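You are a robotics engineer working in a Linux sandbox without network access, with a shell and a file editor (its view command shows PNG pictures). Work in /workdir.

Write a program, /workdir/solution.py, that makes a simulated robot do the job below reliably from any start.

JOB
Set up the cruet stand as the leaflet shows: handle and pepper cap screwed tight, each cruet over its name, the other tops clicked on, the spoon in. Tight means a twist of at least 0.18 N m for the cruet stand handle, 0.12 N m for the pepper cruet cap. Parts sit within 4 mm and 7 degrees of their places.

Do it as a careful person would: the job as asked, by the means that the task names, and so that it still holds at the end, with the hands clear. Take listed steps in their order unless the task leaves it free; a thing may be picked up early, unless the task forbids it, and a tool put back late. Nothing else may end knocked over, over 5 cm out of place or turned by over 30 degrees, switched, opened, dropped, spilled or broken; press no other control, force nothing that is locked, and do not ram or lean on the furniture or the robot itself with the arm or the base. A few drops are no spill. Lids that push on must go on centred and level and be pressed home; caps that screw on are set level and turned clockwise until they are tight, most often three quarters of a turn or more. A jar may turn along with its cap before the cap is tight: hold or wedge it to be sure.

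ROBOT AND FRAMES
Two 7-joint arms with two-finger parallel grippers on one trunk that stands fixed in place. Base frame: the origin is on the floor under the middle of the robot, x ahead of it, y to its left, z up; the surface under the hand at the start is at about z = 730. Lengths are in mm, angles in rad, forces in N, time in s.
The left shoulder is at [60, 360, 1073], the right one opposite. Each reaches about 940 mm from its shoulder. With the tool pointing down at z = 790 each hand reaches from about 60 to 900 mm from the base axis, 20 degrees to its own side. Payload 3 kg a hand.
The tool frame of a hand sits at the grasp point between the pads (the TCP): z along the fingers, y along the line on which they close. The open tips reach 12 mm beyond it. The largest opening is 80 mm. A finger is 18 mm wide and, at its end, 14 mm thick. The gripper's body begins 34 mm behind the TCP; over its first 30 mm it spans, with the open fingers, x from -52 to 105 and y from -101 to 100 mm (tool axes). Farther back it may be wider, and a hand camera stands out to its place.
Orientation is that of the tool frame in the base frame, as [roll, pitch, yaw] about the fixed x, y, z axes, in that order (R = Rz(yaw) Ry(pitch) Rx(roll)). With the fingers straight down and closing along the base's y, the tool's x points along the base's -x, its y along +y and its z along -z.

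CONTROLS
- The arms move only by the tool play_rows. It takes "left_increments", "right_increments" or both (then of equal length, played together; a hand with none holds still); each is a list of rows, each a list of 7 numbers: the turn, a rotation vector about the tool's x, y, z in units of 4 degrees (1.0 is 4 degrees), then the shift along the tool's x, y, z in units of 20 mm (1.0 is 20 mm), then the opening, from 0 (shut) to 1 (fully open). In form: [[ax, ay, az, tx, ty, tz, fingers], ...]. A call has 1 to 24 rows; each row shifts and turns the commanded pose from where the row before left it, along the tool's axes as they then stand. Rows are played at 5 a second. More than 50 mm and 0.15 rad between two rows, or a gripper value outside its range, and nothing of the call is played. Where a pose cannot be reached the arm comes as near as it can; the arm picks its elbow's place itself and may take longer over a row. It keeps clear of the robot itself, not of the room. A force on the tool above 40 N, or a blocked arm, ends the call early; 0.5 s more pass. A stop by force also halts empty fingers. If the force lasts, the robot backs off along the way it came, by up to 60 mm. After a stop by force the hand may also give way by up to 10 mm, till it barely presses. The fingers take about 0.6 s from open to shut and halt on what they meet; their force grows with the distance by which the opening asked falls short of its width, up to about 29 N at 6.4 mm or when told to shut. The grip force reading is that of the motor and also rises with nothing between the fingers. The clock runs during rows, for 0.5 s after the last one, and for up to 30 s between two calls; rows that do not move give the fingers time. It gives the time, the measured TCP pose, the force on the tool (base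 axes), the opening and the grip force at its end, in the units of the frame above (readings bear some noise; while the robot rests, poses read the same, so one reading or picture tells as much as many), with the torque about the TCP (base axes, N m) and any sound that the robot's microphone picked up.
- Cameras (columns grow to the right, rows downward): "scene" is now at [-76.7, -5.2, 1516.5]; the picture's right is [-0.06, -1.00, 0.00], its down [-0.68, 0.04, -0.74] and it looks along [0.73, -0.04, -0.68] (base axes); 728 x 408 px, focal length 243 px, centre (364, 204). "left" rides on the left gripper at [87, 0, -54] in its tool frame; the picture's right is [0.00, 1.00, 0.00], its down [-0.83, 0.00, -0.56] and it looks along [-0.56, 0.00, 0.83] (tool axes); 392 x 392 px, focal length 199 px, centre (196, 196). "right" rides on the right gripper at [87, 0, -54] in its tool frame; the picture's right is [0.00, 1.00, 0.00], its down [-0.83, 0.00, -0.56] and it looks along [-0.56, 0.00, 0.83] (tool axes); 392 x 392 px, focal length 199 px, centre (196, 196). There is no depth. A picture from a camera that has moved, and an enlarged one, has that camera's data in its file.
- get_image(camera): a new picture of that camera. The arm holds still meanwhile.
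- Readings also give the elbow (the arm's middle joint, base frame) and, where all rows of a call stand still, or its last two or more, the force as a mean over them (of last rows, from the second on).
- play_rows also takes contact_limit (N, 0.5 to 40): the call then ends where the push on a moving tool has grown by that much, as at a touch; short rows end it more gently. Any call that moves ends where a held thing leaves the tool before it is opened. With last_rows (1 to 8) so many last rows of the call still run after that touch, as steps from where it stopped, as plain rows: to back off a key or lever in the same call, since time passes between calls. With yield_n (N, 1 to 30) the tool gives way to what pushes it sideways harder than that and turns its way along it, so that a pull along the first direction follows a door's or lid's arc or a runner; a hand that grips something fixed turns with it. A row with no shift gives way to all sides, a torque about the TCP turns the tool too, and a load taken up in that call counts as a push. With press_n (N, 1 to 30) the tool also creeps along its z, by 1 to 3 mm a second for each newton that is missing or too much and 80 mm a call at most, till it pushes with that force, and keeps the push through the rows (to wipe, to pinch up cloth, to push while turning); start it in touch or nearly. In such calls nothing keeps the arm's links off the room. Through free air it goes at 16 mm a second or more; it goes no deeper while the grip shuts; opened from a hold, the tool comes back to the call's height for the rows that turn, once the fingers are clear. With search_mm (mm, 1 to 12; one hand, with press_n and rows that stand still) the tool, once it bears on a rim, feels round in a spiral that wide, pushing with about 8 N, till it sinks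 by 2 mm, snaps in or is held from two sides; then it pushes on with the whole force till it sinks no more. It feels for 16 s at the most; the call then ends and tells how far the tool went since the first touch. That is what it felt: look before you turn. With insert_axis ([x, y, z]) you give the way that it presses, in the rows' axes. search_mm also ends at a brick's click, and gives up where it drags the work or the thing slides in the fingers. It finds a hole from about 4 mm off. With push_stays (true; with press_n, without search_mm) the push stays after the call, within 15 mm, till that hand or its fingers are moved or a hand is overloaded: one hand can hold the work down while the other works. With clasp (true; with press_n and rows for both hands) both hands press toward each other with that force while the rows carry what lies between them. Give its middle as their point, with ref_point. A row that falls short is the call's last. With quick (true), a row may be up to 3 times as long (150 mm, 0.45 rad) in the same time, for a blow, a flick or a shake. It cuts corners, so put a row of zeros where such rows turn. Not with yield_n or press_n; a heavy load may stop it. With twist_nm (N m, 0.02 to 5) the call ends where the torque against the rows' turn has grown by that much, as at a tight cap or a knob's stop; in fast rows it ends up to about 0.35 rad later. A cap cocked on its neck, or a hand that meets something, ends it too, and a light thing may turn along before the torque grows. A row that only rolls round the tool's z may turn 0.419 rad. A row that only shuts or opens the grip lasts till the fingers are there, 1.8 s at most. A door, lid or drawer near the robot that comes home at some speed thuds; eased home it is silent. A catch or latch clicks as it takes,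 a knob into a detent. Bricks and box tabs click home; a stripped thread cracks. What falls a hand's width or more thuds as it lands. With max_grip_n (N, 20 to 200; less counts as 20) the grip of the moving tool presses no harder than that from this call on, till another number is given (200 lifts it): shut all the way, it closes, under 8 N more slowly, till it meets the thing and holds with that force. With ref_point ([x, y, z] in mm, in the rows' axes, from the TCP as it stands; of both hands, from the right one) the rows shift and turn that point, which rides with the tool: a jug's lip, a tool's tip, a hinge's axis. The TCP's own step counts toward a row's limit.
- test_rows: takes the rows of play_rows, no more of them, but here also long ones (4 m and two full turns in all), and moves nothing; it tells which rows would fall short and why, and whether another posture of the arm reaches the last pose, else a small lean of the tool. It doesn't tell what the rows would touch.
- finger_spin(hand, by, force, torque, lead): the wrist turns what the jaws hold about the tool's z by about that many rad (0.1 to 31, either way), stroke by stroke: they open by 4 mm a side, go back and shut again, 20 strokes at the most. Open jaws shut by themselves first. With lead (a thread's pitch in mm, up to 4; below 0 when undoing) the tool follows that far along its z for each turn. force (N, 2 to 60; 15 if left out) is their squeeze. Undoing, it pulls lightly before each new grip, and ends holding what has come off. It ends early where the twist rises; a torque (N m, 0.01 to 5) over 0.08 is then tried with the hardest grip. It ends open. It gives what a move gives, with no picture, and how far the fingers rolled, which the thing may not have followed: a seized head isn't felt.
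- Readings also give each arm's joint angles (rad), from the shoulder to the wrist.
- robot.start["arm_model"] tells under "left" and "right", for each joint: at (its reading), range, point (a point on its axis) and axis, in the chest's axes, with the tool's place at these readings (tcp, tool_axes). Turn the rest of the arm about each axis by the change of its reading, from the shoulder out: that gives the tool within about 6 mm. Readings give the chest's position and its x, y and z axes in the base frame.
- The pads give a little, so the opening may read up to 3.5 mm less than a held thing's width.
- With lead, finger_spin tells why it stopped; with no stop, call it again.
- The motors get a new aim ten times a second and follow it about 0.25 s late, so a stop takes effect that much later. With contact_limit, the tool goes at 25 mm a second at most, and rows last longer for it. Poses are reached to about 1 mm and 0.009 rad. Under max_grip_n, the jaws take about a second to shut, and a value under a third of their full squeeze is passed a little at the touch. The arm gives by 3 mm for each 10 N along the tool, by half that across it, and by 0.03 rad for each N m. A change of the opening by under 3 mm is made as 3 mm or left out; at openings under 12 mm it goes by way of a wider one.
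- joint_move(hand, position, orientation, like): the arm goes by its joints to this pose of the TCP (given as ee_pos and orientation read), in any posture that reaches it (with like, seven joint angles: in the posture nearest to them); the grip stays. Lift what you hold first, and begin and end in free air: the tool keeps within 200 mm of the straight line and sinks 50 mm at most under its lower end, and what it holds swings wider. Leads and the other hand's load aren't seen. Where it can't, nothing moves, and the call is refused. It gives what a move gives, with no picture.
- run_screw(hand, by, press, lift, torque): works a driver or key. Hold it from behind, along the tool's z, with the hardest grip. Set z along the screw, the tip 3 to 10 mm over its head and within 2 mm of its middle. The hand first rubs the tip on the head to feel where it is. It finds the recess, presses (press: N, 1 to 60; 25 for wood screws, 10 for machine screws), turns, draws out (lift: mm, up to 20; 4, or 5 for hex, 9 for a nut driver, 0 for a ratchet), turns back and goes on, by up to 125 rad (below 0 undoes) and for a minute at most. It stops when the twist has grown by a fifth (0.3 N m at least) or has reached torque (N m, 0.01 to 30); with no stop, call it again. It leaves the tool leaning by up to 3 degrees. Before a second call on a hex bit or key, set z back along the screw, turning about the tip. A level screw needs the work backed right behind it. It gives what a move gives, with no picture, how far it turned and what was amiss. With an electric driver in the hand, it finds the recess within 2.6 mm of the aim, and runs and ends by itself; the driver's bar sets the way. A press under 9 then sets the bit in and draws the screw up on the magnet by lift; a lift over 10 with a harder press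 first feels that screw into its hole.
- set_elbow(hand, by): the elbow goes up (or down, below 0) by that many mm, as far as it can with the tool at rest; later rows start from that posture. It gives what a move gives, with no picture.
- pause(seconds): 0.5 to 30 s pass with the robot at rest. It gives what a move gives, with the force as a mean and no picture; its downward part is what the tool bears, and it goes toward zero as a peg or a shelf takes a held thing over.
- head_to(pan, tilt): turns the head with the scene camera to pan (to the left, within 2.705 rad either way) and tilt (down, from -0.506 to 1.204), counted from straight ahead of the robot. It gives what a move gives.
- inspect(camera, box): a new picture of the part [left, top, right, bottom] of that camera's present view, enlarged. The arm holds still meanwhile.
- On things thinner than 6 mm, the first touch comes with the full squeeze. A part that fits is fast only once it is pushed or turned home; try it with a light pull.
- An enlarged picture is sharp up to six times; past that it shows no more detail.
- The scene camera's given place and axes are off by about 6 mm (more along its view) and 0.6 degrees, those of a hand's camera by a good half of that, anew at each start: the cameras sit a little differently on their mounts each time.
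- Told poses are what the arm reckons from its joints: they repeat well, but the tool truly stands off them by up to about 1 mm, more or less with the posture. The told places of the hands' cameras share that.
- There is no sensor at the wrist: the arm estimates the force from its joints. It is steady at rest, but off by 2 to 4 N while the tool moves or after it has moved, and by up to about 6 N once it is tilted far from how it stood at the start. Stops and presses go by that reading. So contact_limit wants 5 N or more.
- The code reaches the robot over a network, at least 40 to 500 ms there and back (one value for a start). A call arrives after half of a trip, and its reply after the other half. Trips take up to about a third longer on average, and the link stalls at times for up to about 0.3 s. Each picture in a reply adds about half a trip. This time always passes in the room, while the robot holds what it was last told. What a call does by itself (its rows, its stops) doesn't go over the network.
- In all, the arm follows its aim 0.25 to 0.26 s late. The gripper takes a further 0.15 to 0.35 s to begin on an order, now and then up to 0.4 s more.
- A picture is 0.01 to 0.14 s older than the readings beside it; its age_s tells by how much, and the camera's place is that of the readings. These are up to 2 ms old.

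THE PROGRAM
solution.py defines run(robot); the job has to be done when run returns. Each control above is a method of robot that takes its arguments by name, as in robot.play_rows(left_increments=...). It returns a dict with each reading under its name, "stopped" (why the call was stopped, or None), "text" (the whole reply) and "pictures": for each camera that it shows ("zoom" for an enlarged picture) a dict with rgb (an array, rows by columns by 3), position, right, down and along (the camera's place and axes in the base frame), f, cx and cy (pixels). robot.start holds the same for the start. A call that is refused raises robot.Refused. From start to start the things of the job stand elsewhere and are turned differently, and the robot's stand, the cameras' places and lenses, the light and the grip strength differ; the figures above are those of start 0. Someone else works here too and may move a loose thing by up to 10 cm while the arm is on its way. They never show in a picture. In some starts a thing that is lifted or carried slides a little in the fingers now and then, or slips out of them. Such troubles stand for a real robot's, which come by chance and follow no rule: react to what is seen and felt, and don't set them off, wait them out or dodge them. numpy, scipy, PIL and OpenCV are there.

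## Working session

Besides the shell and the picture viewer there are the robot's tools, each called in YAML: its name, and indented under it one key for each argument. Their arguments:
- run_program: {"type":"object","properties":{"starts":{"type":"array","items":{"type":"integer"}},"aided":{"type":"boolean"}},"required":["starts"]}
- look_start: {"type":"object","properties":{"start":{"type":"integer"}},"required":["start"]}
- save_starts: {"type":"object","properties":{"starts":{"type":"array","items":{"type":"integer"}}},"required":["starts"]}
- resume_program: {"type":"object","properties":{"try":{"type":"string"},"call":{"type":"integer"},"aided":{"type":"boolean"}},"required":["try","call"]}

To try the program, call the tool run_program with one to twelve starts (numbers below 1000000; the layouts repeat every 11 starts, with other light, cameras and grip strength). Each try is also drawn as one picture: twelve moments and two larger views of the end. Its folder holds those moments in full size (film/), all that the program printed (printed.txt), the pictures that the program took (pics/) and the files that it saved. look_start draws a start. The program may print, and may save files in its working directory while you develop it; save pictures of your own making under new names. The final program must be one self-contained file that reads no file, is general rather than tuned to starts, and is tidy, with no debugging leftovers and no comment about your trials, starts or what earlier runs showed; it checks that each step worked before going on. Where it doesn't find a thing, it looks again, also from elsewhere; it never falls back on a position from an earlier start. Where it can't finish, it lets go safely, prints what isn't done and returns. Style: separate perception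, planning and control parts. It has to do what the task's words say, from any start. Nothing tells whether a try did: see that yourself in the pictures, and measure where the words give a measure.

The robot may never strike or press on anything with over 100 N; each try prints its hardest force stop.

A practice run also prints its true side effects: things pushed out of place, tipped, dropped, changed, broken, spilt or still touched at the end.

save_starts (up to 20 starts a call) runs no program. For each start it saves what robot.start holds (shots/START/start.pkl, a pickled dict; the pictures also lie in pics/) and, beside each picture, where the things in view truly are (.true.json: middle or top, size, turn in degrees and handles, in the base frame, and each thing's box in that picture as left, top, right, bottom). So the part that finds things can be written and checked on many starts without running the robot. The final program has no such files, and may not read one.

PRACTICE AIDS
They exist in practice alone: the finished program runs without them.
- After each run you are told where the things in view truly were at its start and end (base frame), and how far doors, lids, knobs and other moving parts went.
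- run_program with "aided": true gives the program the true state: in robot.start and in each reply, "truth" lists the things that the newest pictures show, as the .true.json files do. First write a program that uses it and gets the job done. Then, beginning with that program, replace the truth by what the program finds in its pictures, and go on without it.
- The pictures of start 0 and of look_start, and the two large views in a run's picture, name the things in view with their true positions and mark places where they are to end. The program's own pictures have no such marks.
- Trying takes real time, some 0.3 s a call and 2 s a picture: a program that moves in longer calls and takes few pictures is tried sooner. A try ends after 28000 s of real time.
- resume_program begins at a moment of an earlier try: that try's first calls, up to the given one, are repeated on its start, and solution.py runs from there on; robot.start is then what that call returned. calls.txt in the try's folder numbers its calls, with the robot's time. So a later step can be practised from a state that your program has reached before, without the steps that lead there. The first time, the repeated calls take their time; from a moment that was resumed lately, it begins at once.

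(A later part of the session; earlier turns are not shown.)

```bash
cd /workdir && ls src dev && wc -l src/* && cat src/g_job.py
```

```text
dev:
base0.py
bench.py
bowcheck.py
build.py
carries.py
drops.py
ed.py
exp0.py
exp_head.py
hook_dig.py
hook_slant.py
kin0.py
kin_old.py
l.sh
lg.sh
lib.py
loaded.py
meas.py
ov.py
pm.sh
tail.py

src:
a_geometry.py
b_parts.py
c_perception.py
d_planning.py
e_control.py
f_handling.py
g_job.py
   347 src/a_geometry.py
   142 src/b_parts.py
   559 src/c_perception.py
   546 src/d_planning.py
   204 src/e_control.py
   494 src/f_handling.py
   260 src/g_job.py
  2552 total


# =============================================================================
# The job
# =============================================================================

HANDLE_TWIST, CAP_TWIST = 0.18, 0.12    # N m asked for
SURE, SPARE = 0.05, 0.10                # N m on top: what has to be read, and what is aimed at
HANDLE_TURN = 1095.0                    # about how far the handle's thread runs
BOW_WIDTH, CAP_WIDTH, CRUET_WIDTH = 7.6, 34.0, 38.0
ATTEMPTS, PATIENCE = 6, 20              # mishaps that may happen in one step, and in all


class Job:
    """The steps in their order; one that fails its check is tried again."""

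    def __init__(self, robot):
        self.handler = Handler(robot)
        self.scene, self.planner = self.handler.scene, self.handler.planner
        self.done, self.failures = set(), Counter()

    def steps(self):
        steps = {"find the things": self.look_round, "make room": self.make_room}
        for name in ORDER:
            steps[f"mount the {name}"] = partial(self.mount, name)
            if name == "handle":
                steps.update({"tighten the handle": self.tighten_handle,
                              "set the cap on": self.set_cap_on, "tighten the cap": self.tighten_cap})
            if name in TOPS:
                steps[f"click the {name} on"] = partial(self.click_on, name)
        return {**steps, "check the stand": self.review}

    def look_round(self):
        self.handler.get_bearings(self.failures["find the things"] % 3)
        self.handler.survey(SEARCH_ORDER)

    def make_room(self):
        """Brings forward what the stand would hem in later."""
        handler, scene = self.handler, self.scene
        for name in list(self.planner.hemmed_in(scene)):
            views = handler.study(name)
            move = self.planner.clearing(name, scene, scene.centre("base"))
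            if move:
                handler.pick_up(move, views)
                handler.put_down(move)

    def seat_of(self, name):
        scene, part = self.scene, self.scene.parts[name]
        return [seat_station(part, scene.poses[part.host], scene.centre("base"))]

    def set_on(self, name):
        """Takes a part to its seat, gets it in, lets go and checks that it stays."""
        handler = self.handler
        move = handler.bring(name, partial(self.seat_of, name))
        if not (handler.insert(move, 1.6, CLEAR_EVIDENCE) or handler.insert(move, 3.0, SOME_EVIDENCE)):
            raise Mishap(f"the {name} would not go on")
        arm = handler.arms[move.hand]
        if name in TOPS and arm.click():
            self.done.add(f"click the {name} on")
        if name == "handle":
            handler.draw_stand_nearer(arm)
        handler.let_go(arm)
        handler.check_seat(arm, name)

    def mount(self, name):
        """After a mishap the part may have dropped into place; less proof will do if it is lost."""
        support = STRAY_SUPPORT if name in self.scene.poses else STAND_SUPPORT
        if not (self.failures[f"mount the {name}"] and self.handler.shows_seated(name, 3, support)):
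            self.set_on(name)
        self.scene.on_stand.append(name)

    def click_on(self, name):
        """For a top that did not snap while it was held."""
        move = self.planner.pressing(name, self.scene, *self.seat_of(name))
        if not (move and self.handler.press_home(move)):
            raise Mishap(f"the {name} was not heard to snap")

    def over_bow(self, hand):
        """A hand's pose on the handle's bow, and how far its wrist can turn on from there."""
        room = (heading(self.scene.poses["handle"][:3, 0]) - STROKE_ENDS[hand] - 75) % 180 + 75
        point = carry(self.scene.seat("handle"), BOW_GRIP * UP)
        return placed(pointing(STROKE_ENDS[hand] + room, 0), point), room

    def watch_stand(self, arm):
        """Looks down at the stand, and gives the base's heading."""
        scene = self.scene
        if not scene.track("base", [self.handler.look(arm, scene.centre("base"), 90)]):
            raise Mishap("the stand is no longer where it was")
        return heading(scene.poses["base"][:3, 0])

    def note_bow(self, arm):
        """Notes that the bow is lined up with the fingers."""
        seat = self.scene.seat("handle")
        self.scene.poses["handle"] = placed(turn(UP, heading(arm.tool[:3, 0])), seat[:3, 3])

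    def square_up(self, arm):
        """Takes the stand's weight by its tight handle, and turns it back square to the board."""
        scene, tool = self.scene, arm.tool
        skew = wrap(self.watch_stand(arm) - heading(scene.poses["board"][:3, 0]), 90)
        back = turn(UP, -skew, tool[:3, 3])
        arm.follow([raised(tool, 4), back @ raised(tool, 4), back @ tool], 2, 2)
        scene.move_stand(back @ scene.poses["base"])

    def turn_home(self, arm, push):
        """Turns the bow by small steps while it pushes the stand down, till that turns along.

        Gives the torque of the last steps, and whether the stand was seen to turn.
        """
        opening, tare, pushing = arm.opening, arm.tare(), dict(press_n=push, push_stays=True)
        arm.shut_on(BOW_WIDTH)
        torques, headings, along = [], [self.watch_stand(arm)], False
        while not along and len(torques) < 21:
            torques.append(arm.torque_after(3, **pushing) - tare)
            self.note_bow(arm)
            headings.append(self.watch_stand(arm))
            along = wrap(headings[-3:][0] - headings[-1]) > 2.5
        arm.press(1)
        if along:
            self.square_up(arm)
        arm.open_to(opening)
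        return np.mean(torques[-3:]), along

    def tighten_handle(self):
        """Turns the bow from above, stroke by stroke, and by small steps once it may be seated."""
        scene, retries = self.scene, self.failures["tighten the handle"]
        _, hand = self.planner.turner(carry(scene.seat("handle"), BOW_GRIP * UP))
        arm, (tool, room) = self.handler.arm(hand), self.over_bow(hand)
        arm.open_to(62)
        self.handler.travel(arm, raised(tool, 40), *(tool @ turn(UP, np.linspace(0, room, 4))))
        self.watch_stand(arm)
        ahead, rose, torque, along = HANDLE_TURN, retries > 0, 0, False
        while not along and ahead > -HANDLE_TURN:
            tool, room = self.over_bow(hand)
            arm.twist(arm.wrist_room - room, 20)
            arm.follow([tool], 8, contact_limit=8)
            if rose or -60 < ahead < 3:
                torque, along = self.turn_home(arm, min(15 + 3 * retries, 24))
                rose = torque > 0.1
            else:
                rose = arm.stroke(BOW_WIDTH, min(180, room, ahead if ahead > 0 else 180))
            ahead -= max(room - arm.wrist_room, 20 * rose)
            self.note_bow(arm)
        arm.follow([raised(arm.tool, 40)], 15)
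        self.watch_stand(arm)
        self.note_bow(arm)
        if not along or torque < HANDLE_TWIST + SURE:
            raise Mishap("the handle did not get tight")
        scene.poses["handle"] = raised(scene.poses["handle"], -3)
        print(f"The handle is tight, with {torque:.2f} N m.")

    def stand_free(self):
        """Gets the pepper cruet to stand where a hand can work on it from above; gives pictures."""
        handler, scene, name = self.handler, self.scene, "pepper cruet"
        for _ in range(3):
            views = handler.study(name)
            if self.planner.open_above(scene.poses[name], scene):
                return views
            handler.put_down(handler.bring(name, partial(self.planner.capping_spots, scene)))
        raise Mishap("the pepper cruet does not stand free")

    def set_cap_on(self):
        self.stand_free()
        self.set_on("pepper cap")
        self.scene.parts["pepper cruet"] = LOOSELY_CAPPED
        del self.scene.poses["pepper cap"]

    def lift_by_cap(self):
        """Gives the cap its first turn with the right hand, and holds the cruet up by it."""
        handler, scene, name = self.handler, self.scene, "pepper cruet"
        arm, views = handler.arms["right"], self.stand_free()
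        tool = handler.reach_for(Move(name, "right", CAP_WIDTH, from_above(scene.poses[name])), views)
        arm.stroke(CAP_WIDTH, CAP_STROKE)
        tool = placed(arm.tool, tool[:3, 3] - UP)
        arm.follow([tool], 4)
        handler.lift(arm, name, CAP_WIDTH, tool)
        meeting = self.planner.meeting(scene.held.grip, scene.obstacles())
        if meeting is None:
            raise Mishap("the hands have no room to meet")
        handler.travel(arm, meeting)
        handler.check_load(arm)

    def screw_cap(self):
        """Screws the cap home while the left hand holds the cruet; the right one takes it back."""
        arm, scene = self.handler.arms["right"], self.scene
        try:
            for _ in range(4):
                arm.open_to(CAP_WIDTH + 2 * PLAY)
                rose = arm.spin(CAP_TWIST + SPARE)
                scene.parts["pepper cruet"] = CAPPED
                if rose and (torque := arm.wring(CAP_WIDTH)) > CAP_TWIST + SURE:
                    print(f"The cap is tight, with {torque:.2f} N m.")
                    return self.done.add("tighten the cap")
            raise Mishap("the cap did not get tight")
        finally:
            arm.open_to(0)
            arm.rest()
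            grip = inverse(arm.tool) @ scene.poses["pepper cruet"]
            scene.hold("pepper cruet", "right", CAP_WIDTH, grip)

    def tighten_cap(self):
        """Tightens the cap between both hands, since the light cruet would turn along with it."""
        handler, scene, name = self.handler, self.scene, "pepper cruet"
        left, right = handler.arms["left"], handler.arms["right"]
        self.lift_by_cap()
        grip = side_grip(scene.poses[name])
        away = raised(drawn_back(grip, 200), 50)
        left.open_to(70)
        handler.swing(left, away, grip)
        handler.parked.discard("left")
        try:
            left.follow([drawn_back(grip, 70)])
            left.follow([grip], 5, contact_limit=8)
            left.open_to(0)
            left.rest()
            if left.empty and not right.empty:
                scene.uncap()
                self.done.remove("set the cap on")
            left.check_width(CRUET_WIDTH)
            self.screw_cap()
        finally:
            left.open_to(70)
            left.try_way([drawn_back(left.tool, 70), away])
            handler.park("left")
        handler.check_load(right)
        handler.put_down(self.planner.transfer(name, scene, self.seat_of(name), at_once=False)
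                         or self.planner.clearing(name, scene, scene.centre("base")))

    def review(self):
        self.handler.notice_strays(self.handler.find_stand())
        if len(self.scene.on_stand) <= len(ORDER):
            raise Mishap("a part has left its place")

    def open_goals(self):
        """The steps that are not done yet, or have come undone."""
        for name in set(ORDER) - set(self.scene.on_stand):
            self.done -= {f"mount the {name}", f"tighten the {name}"}
        return [goal for goal in self.steps() if goal not in self.done]

    def run(self):
        troubled = False
        while goals := self.open_goals():
            if self.failures[goals[0]] >= ATTEMPTS or self.failures.total() >= PATIENCE:
                print("Not done:", "; ".join(goals))
                break
            try:
                if troubled:
                    self.handler.recover()
                else:
                    self.steps()[goals[0]]()
                    self.done.add(goals[0])
                troubled = False
            except Mishap as mishap:
                print(f"While trying to {goals[0]}: {mishap}.")
                troubled = True
                self.failures[goals[0]] += 1
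        self.handler.retire()


def run(robot):
    Job(robot).run()
```

```bash
cd /workdir && cat src/e_control.py
```

```text
# =============================================================================
# Control
# =============================================================================

class Mishap(Exception):
    """A step did not go as planned."""


class Refusal(Mishap):
    """The robot would not carry out a call."""


class Link:
    """The robot's calls, its latest readings and what it has heard."""

    def __init__(self, robot):
        self.robot, self.readings, self.sounds = robot, dict(robot.start), ""

    def __call__(self, name, **arguments):
        try:
            reply = getattr(self.robot, name)(**arguments)
        except self.robot.Refused as refusal:
            raise Refusal(f"{name} was refused: {refusal}") from refusal
        self.readings.update(reply)
        self.sounds += str(reply.get("heard", ""))
        return reply


class Arm:
    """One arm with its gripper and its camera.  Moves start from the measured pose."""

    def __init__(self, link, hand):
        self.link, self.hand, self.opening = link, hand, 80.0
        self.camera = Camera(link.readings["pictures"][hand], self.tool)

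    def reading(self, name):
        return np.array(self.link.readings[f"{self.hand}_{name}"])

    @property
    def tool(self):
        return pose_of(Rotation.from_euler("xyz", self.reading("orientation")).as_matrix(),
                       self.reading("ee_pos"))

    @property
    def joints(self):
        return self.reading("joint angles")

    @property
    def width(self):
        return float(self.reading("gripper_width"))

    @property
    def empty(self):
        return self.width < 1.5

    @property
    def wrist_room(self):
        """How far a downward tool can still turn clockwise."""
        return wrap(heading(-self.tool[:3, 0]) - STROKE_ENDS[self.hand] - 120) + 120

    def rows(self, poses):
        rows = []
        for a, b in zip([self.tool, *poses], poses):
            move, spin = step_between(a, b)
            rows.append([*(np.degrees(spin) / 4).tolist(), *(move @ a[:3, :3] / 20).tolist(),
                         self.opening / 80])
        return rows

    def play(self, rows, **options):
        """Plays rows till one of the calls is stopped, and gives the last reply."""
        for i in range(0, len(rows), 24):
            reply = self.link("play_rows", **{f"{self.hand}_increments": rows[i:i + 24]}, **options)
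            if "left the tool" in (reply["stopped"] or ""):
                raise Mishap(f"the {self.hand} hand lost what it held")
            if reply["stopped"]:
                break
        return reply

    def stay(self, count, **options):
        return self.play(self.rows([self.tool] * count), **options)

    def can_follow(self, way):
        rows = self.rows(subdivide([self.tool, *way], 400, 90))
        try:
            reply = self.link("test_rows", **{f"{self.hand}_increments": rows})
        except Refusal:
            return False
        return f"{self.hand} hand would fall short" not in reply

    def try_way(self, way, step=25, angle=7, **options):
        """Goes along a chain of poses by steps of that size, as far as it gets."""
        return self.play(self.rows(subdivide([self.tool, *way], step, angle)), **options)

    def follow(self, way, step=25, angle=7, **options):
        reply = self.try_way(way, step, angle, **options)
        move, spin = step_between(self.tool, way[-1])
        if np.linalg.norm(move) > 10 or np.linalg.norm(spin) > 0.1:
            raise Mishap(f"the {self.hand} hand fell short: {reply['stopped'] or 'out of reach'}")

    def feel(self, pose):
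        """Creeps toward a pose till the tool bears on something, and tells whether it does."""
        return bool(self.try_way([pose], 2, contact_limit=6)["stopped"])

    def swing(self, pose, joints=None):
        """Goes to a pose by the joints, and tells whether the robot found a way."""
        with catch_warnings(action="ignore"):   # at gimbal lock, any of the equal angles will do
            angles = Rotation.from_matrix(pose[:3, :3]).as_euler("xyz")
        posture = {} if joints is None else {"like": joints.tolist()}
        try:
            reply = self.link("joint_move", hand=self.hand, position=pose[:3, 3].tolist(),
                              orientation=angles.tolist(), **posture)
        except Refusal:
            return False
        if reply["stopped"]:
            raise Mishap(f"the {self.hand} arm was stopped: {reply['stopped']}")
        self.rest()
        return True

    def rest(self, seconds=0.5):
        self.link("pause", seconds=seconds)

    def open_to(self, opening):
        if opening != self.opening:
            self.opening = float(min(opening, 80))
            self.stay(3)

    def shut_on(self, width):
        self.open_to(0)
        self.rest()
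        self.check_width(width)

    def check_width(self, width):
        if not -4.5 < self.width - width < 2.5:
            raise Mishap(f"the {self.hand} grip is {self.width:.0f} mm wide instead of {width:.0f}")

    def downward(self):
        return (-self.tool[2, :3]).tolist()

    def press(self, force, count=8, **options):
        """Pushes straight down; the next move has to be a retreat."""
        return self.stay(count, press_n=force, insert_axis=self.downward(), **options)

    def click(self):
        """Presses a top home, harder and harder, and tells whether it was heard to snap."""
        for force in (14, 24, 30, 30):
            if "snap" not in self.link.sounds:
                self.press(force)
        self.press(1)
        return "snap" in self.link.sounds

    def twist(self, angle, step, **options):
        """Turns a downward tool clockwise round its own axis."""
        count = int(abs(angle) / step + 0.99) or 1
        return self.play([[0, 0, angle / count / 4, 0, 0, 0, self.opening / 80]] * count, **options)

    def stroke(self, width, angle):
        """Grips, turns under a light push and opens again; tells whether the twist rose."""
        opening = self.opening
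        self.shut_on(width)
        self.press(10, 4)
        reply = self.twist(angle, 7.5, press_n=10, twist_nm=0.3)
        self.open_to(opening)
        self.follow([raised(self.tool, 8)])
        return "torque" in (reply["stopped"] or "")

    def torque_after(self, angle, **options):
        """Turns a downward tool a little, and gives the torque that is then read at rest."""
        self.twist(angle, 1, **options)
        self.rest()
        return self.reading("moment")[2]

    def tare(self):
        """The mean torque that the open hand reads as it steps round to where it is.

        A single reading tells little, since the joints' friction is in it.
        """
        self.twist(-12, 6)
        return np.mean([self.torque_after(2) for _ in range(6)])

    def spin(self, torque):
        """Screws on what the open fingers surround, and tells whether the twist rose."""
        reply = self.link("finger_spin", hand=self.hand, by=9.0, force=25, torque=torque, lead=4.0)
        self.opening = self.width
        return "twist" in (reply["stopped"] or "")

    def wring(self, width):
        """Turns a seated cap till the hardest grip slips, and gives the torque held for three steps."""
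        opening, tare = self.opening, self.tare()
        self.shut_on(width)
        torques = [self.torque_after(1.5) - tare for _ in range(7)]
        self.open_to(opening)
        return np.convolve(torques, np.ones(3) / 3, "valid").max()

    def look(self, point, radius, load=None):
        """An enlarged picture of what lies within a radius of a point."""
        self.rest()
        local = carry(inverse(self.tool @ self.camera.mount @ self.camera.error), point)
        scale, size = self.camera.f / max(local[2], 20), self.camera.size
        half = np.clip(1.1 * scale * radius, size / 12, size / 2)
        middle = np.clip(size / 2 + scale * local[:2], half, size - half)
        reply = self.link("inspect", camera=self.hand, box=np.r_[middle - half, middle + half].tolist())
        return View(self.camera, reply["pictures"]["zoom"], self.tool, self.width, load)
```

```bash
cd /workdir && cat src/f_handling.py
```

```text
# =============================================================================
# Handling: looking for things, taking them and putting them in place
# =============================================================================

SEARCH_ORDER = ("frame", "mustard lid", "oil stopper", "vinegar stopper", "oil cruet",
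                "vinegar cruet", "handle", "spoon", "mustard cruet", "pepper cap", "pepper cruet")
FIRST_LIFT, LOOKOUT = 30.0, 130.0
OVERRUN = 20.0      # how much deeper than expected a hand feels for the touch


class Handler:
    """Joins perception, planning and control into checked actions; a failed check is a Mishap."""

    def __init__(self, robot):
        link = Link(robot)
        self.arms = {hand: Arm(link, hand) for hand in HANDS}
        self.planner, self.scene = Planner(robot.start), Scene()
        self.parked, self.close_ups = set(), []

    # ---- getting about

    def arm(self, hand):
        """The arm of a hand, once the other one is out of its way."""
        self.park(*(other for other in HANDS if other != hand))
        self.parked.discard(hand)
        return self.arms[hand]

    def park(self, *hands):
        for hand in [hand for hand in hands if hand not in self.parked]:
            self.swing(self.arms[hand], placed(pointing(0, 20, 180), (500, HANDS[hand] * 450, 1150)))
            self.parked.add(hand)

    def ways(self, arm, start, end, attitudes=()):
        return self.planner.crossings(arm.hand, start, end, arm.width, self.scene.obstacles(),
                                      self.scene.load(arm.hand), attitudes)

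    def swing(self, arm, pose, then=None):
        """Rises and goes by the joints to a high pose, in a posture that suits the next one."""
        kinematics = self.planner.arms[arm.hand]
        high = self.planner.staging(arm.hand, arm.tool, self.scene)
        above = raised(arm.tool, high[2, 3] - arm.tool[2, 3])
        arm.try_way(next(self.ways(arm, arm.tool, high), [above, high]))
        if arm.tool[2, 3] < high[2, 3] - 60:
            arm.swing(high, kinematics.best(high, arm.joints)[0][0])
        near = arm.joints if then is None else kinematics.best(then)[0][0]
        joints = kinematics.best(pose, near)[0][0]
        if not arm.swing(pose, joints):
            for stop, posture in self.planner.stops(arm.hand, arm.joints, joints, self.scene):
                arm.swing(stop, posture)
            if not (arm.swing(pose, joints) or arm.swing(pose)):
                self.planner.shunned.append((arm.hand, pose if then is None else then))
                raise Mishap(f"the {arm.hand} arm found no way by its joints")

    def glide(self, arm, goal, onward):
        """Goes to a pose in the arm's present posture, if it can go on from there; tells whether so.

        With a load it tries more ways to turn, since that keeps the load low.
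        """
        kinematics, start = self.planner.arms[arm.hand], arm.tool
        turnings = kinematics.turnings(arm.joints, start, goal) if self.scene.load(arm.hand) else [()]
        for attitudes in turnings:
            for way in islice(self.ways(arm, start, goal, attitudes), 2):
                if kinematics.keeps_posture(arm.joints, [start, *way]) and arm.can_follow(way + onward):
                    arm.follow(way)
                    return kinematics.room(arm.joints) > 0.12
        return False

    def travel(self, arm, goal, *then):
        """Takes a hand over everything to a pose, in a posture that can go on to further poses."""
        high = self.planner.staging(arm.hand, goal, self.scene)
        if self.glide(arm, goal, [*then, goal, *next(self.ways(arm, goal, high), [])]):
            return
        lowest = min((goal, *then), key=lambda pose: pose[2, 3])
        self.swing(arm, high, lowest)
        way = next((way for way in islice(self.ways(arm, arm.tool, goal), 2)
                    if arm.can_follow([*way, *then])), None)
        if not way:
            self.planner.shunned.append((arm.hand, lowest))
            raise Mishap(f"the {arm.hand} arm found no way")
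        arm.follow(way)

    # ---- looking

    def look(self, arm, point, radius):
        return arm.look(point, radius, self.scene.load(arm.hand))

    def get_bearings(self, attempt):
        """Finds base, board and leaflet from high up, and calibrates both cameras on the base."""
        scene, views = self.scene, []
        for hand, side in HANDS.items():
            arm, place = self.arms[hand], (640 - 50 * attempt, side * (300 - 30 * attempt), 1150)
            self.swing(arm, placed(pointing(0, 20, 180), place))
            views.append(self.look(arm, np.array([place[0], 0, TABLE_HEIGHT]), 1000))
            arm.follow([placed(pointing(0, 55, 180), place)])
            views.append(self.look(arm, np.array([place[0], 0, TABLE_HEIGHT]), 1000))
        self.parked.clear()
        scene.poses.clear()
        base = find_large("base", views[::2], [], ((450, -350), (1000, 350)),
                          TABLE_HEIGHT + BOARD_THICKNESS)
        for view in views[::2]:
            alone = fit(Body(BASE, base.pose), [view], [], LEVEL, (12,) + FAR) if base.support else base
            if alone.support < STAND_SUPPORT:
                raise Mishap("the base was not found")
            balance(view.camera, view, alone.pose)
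        for name, centre, reach in (("board", 0 * X, 160), ("leaflet", 240 * X, 160)):
            found = find_large(name, views, [], square(base.pose[:3, 3] + centre, reach), TABLE_HEIGHT)
            if found.support < LEAST_SUPPORT:
                raise Mishap(f"the {name} was not found")
            scene.poses[name] = found.pose @ turn(UP, 180 * (found.pose[0, 0] < 0))
        scene.poses["base"] = base.pose
        floor = np.mean([self.calibrate(hand) for hand in HANDS])
        for name, level in (("base", 0), ("board", BOARD_THICKNESS), ("leaflet", BOARD_THICKNESS)):
            scene.poses[name][2, 3] = floor - level
            if level:
                scene.poses[name] = fit(scene.body(name), views, [], LEVEL, (10,) + FAR).pose

    def calibrate(self, hand):
        """Calibrates a hand's camera, and gives the height of the board's top."""
        scene, arm = self.scene, self.arm(hand)
        for _ in range(3):
            middle, views = scene.poses["base"][:3, 3] + PLATE * UP, []
            poses = calibration_poses(arm.camera, HANDS[hand], middle)
            for pose in compress(poses, self.planner.workable(hand, poses, 80, scene.obstacles())):
                self.travel(arm, pose)
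                views.append(self.look(arm, middle, 85))
            if len(views) > 4:
                base = fit(scene.body("base"), views[:1], [], LEVEL, (12,) + FAR).pose
                balance(arm.camera, views[0], base)
                base, agreed = calibrate(arm.camera, views, base)
                if agreed:
                    scene.poses["base"] = base
                    return base[2, 3]
            arm.camera.error, arm.camera.gain = np.eye(4), np.ones(3, np.float32)
            self.find_stand(hand)
        raise Mishap(f"the {hand} camera could not be calibrated")

    def survey(self, names, margin=0):
        """Pictures the whole board and its surroundings, and searches there for parts."""
        scene, views = self.scene, []
        middle = scene.poses["board"][:3, 3] + BOARD_THICKNESS * UP
        for hand, side in HANDS.items():
            arm, attitude = self.arm(hand), pointing(0, 25, 180)
            for x, y in ((-20 - margin, 330), (-70 + margin / 2, 70)):
                eye = middle + (x, side * y, 470)
                self.travel(arm, placed(attitude, eye - (attitude @ arm.camera.mount)[:3, 3]))
                views += [self.look(arm, middle + (x, side * y, 0), 160 + margin)
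                          for x, y in product((-110, 150), (110, 380))]
        scene.refit_board(views)
        if not scene.track("base", views):
            scene.find_stand(views)
        region = middle[:2] - (230, 480) - margin, middle[:2] + (260, 480) + margin
        for name in names:
            scene.find(name, views, region)

    def overview(self, point, radius, hand=None, aslant=False):
        """Two pictures of a place from above."""
        scene = self.scene
        hands = sorted(HANDS, key=lambda one: 120 * (one in self.parked) - HANDS[one] * point[1])
        for hand in [scene.held.hand] if scene.held else [hand] if hand else hands:
            arm = self.arms[hand]
            for poses in overview_poses(arm.camera, point, aslant):
                if self.planner.workable(hand, poses, 80, scene.obstacles()).all():
                    views = []
                    for pose in sorted(poses, key=lambda one: np.linalg.norm(one - arm.tool)):
                        self.travel(self.arm(hand), pose)
                        views.append(self.look(arm, point, radius))
                    return views
        raise Mishap("no hand can look there")

    def find_stand(self, hand=None):
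        views = self.overview(self.scene.centre("base"), 200, hand)
        if not self.scene.find_stand(views):
            raise Mishap("the stand was not found")
        return views

    def notice_strays(self, views):
        """Strikes off the stand's list the cruets and tops that show elsewhere, and not in place."""
        scene = self.scene
        for name in scene.on_stand[:2:-1]:
            pose = scene.stray_pose(name, views)
            if pose is not None and not self.shows_seated(name, 6, STAND_SUPPORT):
                scene.on_stand.remove(name)
                scene.poses[name] = pose

    def examine(self, name):
        """Searches round a loose part's last place; gives pictures with it in their middle, if any."""
        scene = self.scene
        for _ in range(3 * (name in scene.poses)):
            centre = scene.centre(name)
            views = self.overview(centre, 150)
            if not scene.find(name, self.close_ups + views, square(centre, 140), leaning=True):
                break
            if np.linalg.norm(scene.centre(name) - centre) < 40:
                return views
        scene.poses.pop(name, None)
        return None

    def study(self, name):
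        """Finds a loose part anew, and its neighbours if they have moved; gives the pictures.

        Unless it shows about as well as it ever did, the whole table is searched as well.
        """
        scene, finds = self.scene, []
        for margin in (None, 0, 40, 80):
            if margin is not None:
                self.survey([name], margin)
            if views := self.examine(name):
                finds.append((scene.supports[name], scene.poses[name], views))
            if finds and (margin is not None or finds[0][0] > 0.6 * scene.best_supports[name]):
                break
        if not finds:
            raise Mishap(f"the {name} was not found")
        scene.supports[name], scene.poses[name], views = max(finds, key=lambda find: find[0])
        for other in scene.loose():
            if other != name and not scene.still_there(other, views):
                scene.find(other, views, square(scene.centre(other), 130))
        return views

    # ---- taking and leaving

    def reach_for(self, move, views):
        """Brings the open fingers round a part, with two more looks at it on the way.

        If those speak against going on, they are kept for the next search.
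        """
        scene, arm, name = self.scene, self.arm(move.hand), move.name
        part, planned, ready = scene.parts[name], scene.poses[name], drawn_back(move.source, RUN_UP)
        arm.open_to(move.width + 2 * PLAY)
        self.travel(arm, raised(ready, 85), ready, move.source, raised(move.source, 90))
        self.close_ups = []
        for pose in (raised(ready, 85), ready):
            arm.follow([pose])
            self.close_ups.append(self.look(arm, scene.centre(name), part.shape.radius + 20))
            if not scene.refit(name, views + self.close_ups):
                raise Mishap(f"the {name} is no longer where it was")
        tool = carried_along(part, move.source, planned, scene.poses[name])
        if (hand_gaps(tool[None], arm.opening, scene.obstacles(name))[0] < 1
                or scene.looks_otherwise(name, views + self.close_ups)):
            raise Mishap(f"the {name} lies otherwise than it seemed")
        self.close_ups = []
        arm.follow([drawn_back(tool, RUN_UP - 10), drawn_back(tool, 8)], 5, contact_limit=8)
        arm.follow([tool], 4, contact_limit=8)
        return tool

    def lift(self, arm, name, width, tool):
        """Shuts the fingers on a part and lifts it a little; sets it back if it slips."""
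        scene = self.scene
        arm.shut_on(width)
        scene.hold(name, arm.hand, width, inverse(tool) @ scene.poses[name])
        try:
            arm.follow([raised(tool, FIRST_LIFT)], 8)
            self.check_load(arm)
        except Mishap:
            if not arm.empty:
                arm.feel(tool)
            arm.open_to(max(width, arm.width) + 2 * PLAY)
            scene.drop(tool)
            raise

    def pick_up(self, move, views):
        self.lift(self.arms[move.hand], move.name, move.width, self.reach_for(move, views))

    def check_load(self, arm):
        """Makes sure that the part is still in the hand, and finds how it sits there."""
        held = self.scene.held
        arm.check_width(held.width)
        shape = self.scene.parts[held.name].shape
        centre = carry(arm.tool @ held.grip, shape.centre)
        self.scene.refit_held(self.look(arm, centre, shape.radius + 25))

    def let_go(self, arm):
        """Opens the fingers and draws the hand back along them."""
        held, tool = self.scene.held, arm.tool
        self.scene.poses[held.name], self.scene.held = tool @ held.grip, None
        arm.open_to(held.width + 2 * PLAY)
        arm.follow([drawn_back(tool, RUN_UP)], 10)

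    def put_down(self, move):
        if not move:
            raise Mishap(f"no spot was found for the {self.scene.held.name}")
        arm, tool = self.arms[move.hand], move.target
        self.travel(arm, raised(tool, 40), tool, drawn_back(tool, RUN_UP))
        self.check_load(arm)
        tool = carried_along(self.scene.parts[move.name], tool, tool @ self.scene.held.grip,
                             move.station.pose)
        arm.try_way([raised(tool, 12)], 5, contact_limit=8)
        arm.feel(raised(tool, -DROPS[1] - OVERRUN))
        if arm.tool[2, 3] > tool[2, 3] + 3:
            arm.feel(raised(tool, -DROPS[1] - OVERRUN))
        self.let_go(arm)

    def aim(self, arm, views, tool, evidence):
        """Looks at the stand and the held part, and gives the tool's pose for the part's seat."""
        scene, name = self.scene, self.scene.held.name
        host = scene.parts[name].host
        arm.check_width(scene.held.width)
        views.append(self.look(arm, scene.seat(name)[:3, 3], 75 if host in scene.on_stand else 55))
        scene.refit_held(views[-1], evidence)
        if not scene.track_host(host, views):
            raise Mishap(f"the {host} is no longer where it was")
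        return carried_along(scene.parts[name], tool, tool @ scene.held.grip, scene.seat(name))

    def sink(self, arm, tool):
        """Lowers the held part by feel toward the tool's pose, and tells whether it went in."""
        name = self.scene.held.name
        depth = self.scene.parts[name].depth
        for _ in range(3):
            if not arm.feel(raised(tool, -OVERRUN)):
                raise Mishap(f"there is nothing under the {name}")
            short = arm.tool[2, 3] - tool[2, 3]
            if short < max(depth / 3, 7.5):
                return True
            if short > depth - 6:
                break
        return False

    def insert(self, move, radius, evidence):
        """Aims the held part at its seat and tries it there, then at a radius round it.

        The hand that brings the handle hides most of the stand, so it first looks from farther back.
        """
        arm, tool, lift, views = self.arms[move.hand], move.target, move.station.lift, []
        entry, hover, above = (shift(offset) for offset in lift[1:4])
        way = [above @ tool, hover @ tool, entry @ tool, tool, drawn_back(tool, RUN_UP)]
        lookout = drawn_back(way[0], LOOKOUT)
        if move.name == "handle" and self.planner.workable(
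                move.hand, [lookout], arm.width, self.scene.obstacles()).all():
            self.travel(arm, lookout, *way)
            views.append(self.look(arm, self.scene.centre("base"), 90))
        self.travel(arm, *way)
        for offset in (hover, entry):
            tool = self.aim(arm, views, tool, evidence)
            arm.follow([offset @ tool], 10)
        tool = self.aim(arm, views, tool, evidence)
        arm.link.sounds = ""
        for aside in [0 * X, *turn(UP, range(0, 360, 60))[:, :3, 0] * radius]:
            arm.follow([entry @ shift(aside) @ tool], 3)
            if self.sink(arm, shift(aside) @ tool):
                return True
            arm.follow([entry @ shift(aside) @ tool], 5)
        return False

    def draw_stand_nearer(self, arm):
        """Slides the stand by the held handle, if no hand could turn that where it stands."""
        slide = self.planner.slide_nearer(self.scene)
        if slide.any():
            arm.follow([shift(slide) @ arm.tool], 4)
            self.scene.move_stand(shift(slide) @ self.scene.poses["base"])

    def slide_stand(self, move):
        """Grips the stand, takes most of its weight and slides it over the board."""
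        scene, arm, views = self.scene, self.arm(move.hand), []
        grasp, ready = inverse(scene.poses[move.name]) @ move.source, drawn_back(move.source, RUN_UP)
        arm.open_to(move.width + 3 * PLAY)
        self.travel(arm, raised(ready, 85), ready, move.source, move.target)
        for pose in (raised(ready, 85), ready):
            arm.follow([pose], 5, contact_limit=10)
            views.append(self.look(arm, scene.centre("base"), 90))
            if not scene.track("base", views):
                raise Mishap("the stand is no longer where it was")
        tool, slide = scene.poses[move.name] @ grasp, move.target @ inverse(move.source)
        arm.follow([drawn_back(tool, RUN_UP - 10), tool], 4, contact_limit=8)
        arm.shut_on(move.width)
        arm.follow([raised(tool, 4), slide @ raised(tool, 4), slide @ tool], 3)
        scene.move_stand(slide @ scene.poses["base"])
        arm.open_to(move.width + 3 * PLAY)
        ready = drawn_back(arm.tool, RUN_UP)
        arm.follow([ready, raised(ready, 85)], 10)
        if not scene.track("base", [self.look(arm, scene.centre("base"), 90)]):
            raise Mishap("the stand did not follow the hand")

    def centre_stand(self):
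        """Slides the stand toward the board's middle, and tells whether it had to and could."""
        scene = self.scene
        offset = (scene.poses["board"] - scene.poses["base"])[:3, 3] * (1, 1, 0)
        slide = self.planner.free_part(scene, offset)
        move = np.linalg.norm(slide) > 20 and self.planner.sliding(scene, slide)
        if move:
            self.slide_stand(move)
        return bool(move)

    def dig_out(self, name):
        """Slides the stand off a part that it hems in, takes that into the open and slides it back."""
        scene = self.scene
        move, middle = self.planner.making_way(name, scene), scene.centre("board")
        if move:
            self.slide_stand(move)
            spots = partial(self.planner.open_spots, name, scene, middle, scene.centre("base"))
            self.put_down(self.bring(name, spots, stand_stays=True))
            self.centre_stand()
        return bool(move)

    def press_home(self, move):
        """Pushes on a seated top with the shut fingers, and tells whether it was heard to snap."""
        scene, arm, tool = self.scene, self.arm(move.hand), move.target
        entry, hover, above = (shift(offset) for offset in move.station.lift[1:4])
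        arm.open_to(0)
        self.travel(arm, above @ tool, hover @ tool, entry @ tool, tool)
        views = [self.look(arm, scene.centre(move.name), 75)]
        arm.follow([hover @ tool], 10)
        views.append(self.look(arm, scene.centre(move.name), 75))
        if not scene.track_host(move.name, views):
            raise Mishap("the stand is no longer where it was")
        tool = shift((scene.poses[move.name] - move.station.pose)[:3, 3]) @ tool
        arm.follow([entry @ tool], 5, contact_limit=8)
        arm.link.sounds = ""
        snapped = arm.feel(raised(tool, -8)) and arm.click()
        arm.follow([entry @ tool, hover @ tool, above @ tool], 8)
        return snapped

    def shows_seated(self, name, tolerance, support):
        """Whether two slanting pictures show a part at its seat."""
        scene, part = self.scene, self.scene.parts[name]
        views = self.overview(carry(scene.seat(name), part.shape.centre), 100, aslant=True)
        return scene.track_host(part.host, views) and scene.is_seated(name, views, tolerance, support)

    def check_seat(self, arm, name):
        """Looks at a part that has just been left on its seat, and again from elsewhere if in doubt."""
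        scene, host = self.scene, self.scene.parts[name].host
        views = [self.look(arm, scene.centre(name), 70)]
        arm.follow([raised(arm.tool, 85)])
        views.append(self.look(arm, scene.centre(name), 70))
        if not (scene.track_host(host, views) and scene.is_seated(name, views, 3, LEAST_SUPPORT)
                or self.shows_seated(name, 6, LEAST_SUPPORT)):
            raise Mishap(f"the {name} does not sit in its place")

    def bring(self, name, stations, stand_stays=False):
        """Takes a part, by way of other spots if need be, and gives the move to one of the stations."""
        for _ in range(8):
            views = self.study(name)
            wanted = stations()
            move = wanted and self.planner.next_move(name, self.scene, wanted)
            if not move:
                if stand_stays or not (self.centre_stand() or self.dig_out(name)):
                    raise Mishap(f"no way was found to handle the {name}")
                continue
            self.pick_up(move, views)
            landing = move.target @ self.scene.held.grip
            if apart(PARTS[move.name].shape, landing, move.station.pose) > 2.5:
                move = self.planner.transfer(move.name, self.scene, [move.station]) or move
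            if any(move.station is station for station in wanted):
                return move
            self.put_down(move)
        raise Mishap(f"the {name} did not get there")

    def recover(self):
        """After a mishap: frees the hands, finds the stand again and lays down what is held."""
        scene = self.scene
        if "board" not in scene.poses or "base" not in scene.poses:
            return
        for hand in [hand for hand in HANDS if hand not in self.parked]:
            arm = self.arms[hand]
            arm.rest()
            if scene.load(hand) and arm.empty:
                scene.drop(arm.tool)
            if scene.load(hand):
                scene.held = scene.held._replace(width=arm.width + 1)
            else:
                arm.open_to(max(arm.opening, arm.width + 2 * PLAY * (not arm.opening)))
            arm.try_way(self.planner.escape(hand, arm.tool, arm.width, scene.obstacles(),
                                            scene.load(hand), scene.centre("base")), 5, contact_limit=10)
        views = self.find_stand()
        self.lay_aside()
        self.notice_strays(views)

    def lay_aside(self):
        scene = self.scene
        if scene.held:
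            self.check_load(self.arms[scene.held.hand])
            self.put_down(self.planner.clearing(scene.held.name, scene, scene.centre("base")))

    def lower_anywhere(self, arm):
        """Lowers the held part, just as it hangs, onto the nearest free part of the board."""
        scene, part = self.scene, self.scene.parts[self.scene.held.name]
        centre = carry(arm.tool @ scene.held.grip, part.shape.centre)
        spots = self.planner.spots(part, scene.poses["board"], scene.obstacles(),
                                   lambda places: -np.linalg.norm(places - centre, axis=1) / 3)
        for spot in islice(spots, 1):
            tool = shift(carry(spot.pose, part.shape.centre) - centre) @ arm.tool
            arm.try_way(next(self.ways(arm, arm.tool, raised(tool, 60)), [arm.tool]), contact_limit=10)
        arm.feel(placed(arm.tool, arm.tool[:3, 3] * (1, 1, 0) + TABLE_HEIGHT * UP))
        self.let_go(arm)

    def retire(self):
        """Sets down whatever is still held, and takes both hands out of the way."""
        with suppress(Mishap):
            self.lay_aside()
        for hand, arm in self.arms.items():
            with suppress(Mishap):
                if self.scene.load(hand):
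                    self.lower_anywhere(arm)
            with suppress(Mishap):
                self.park(hand)
```

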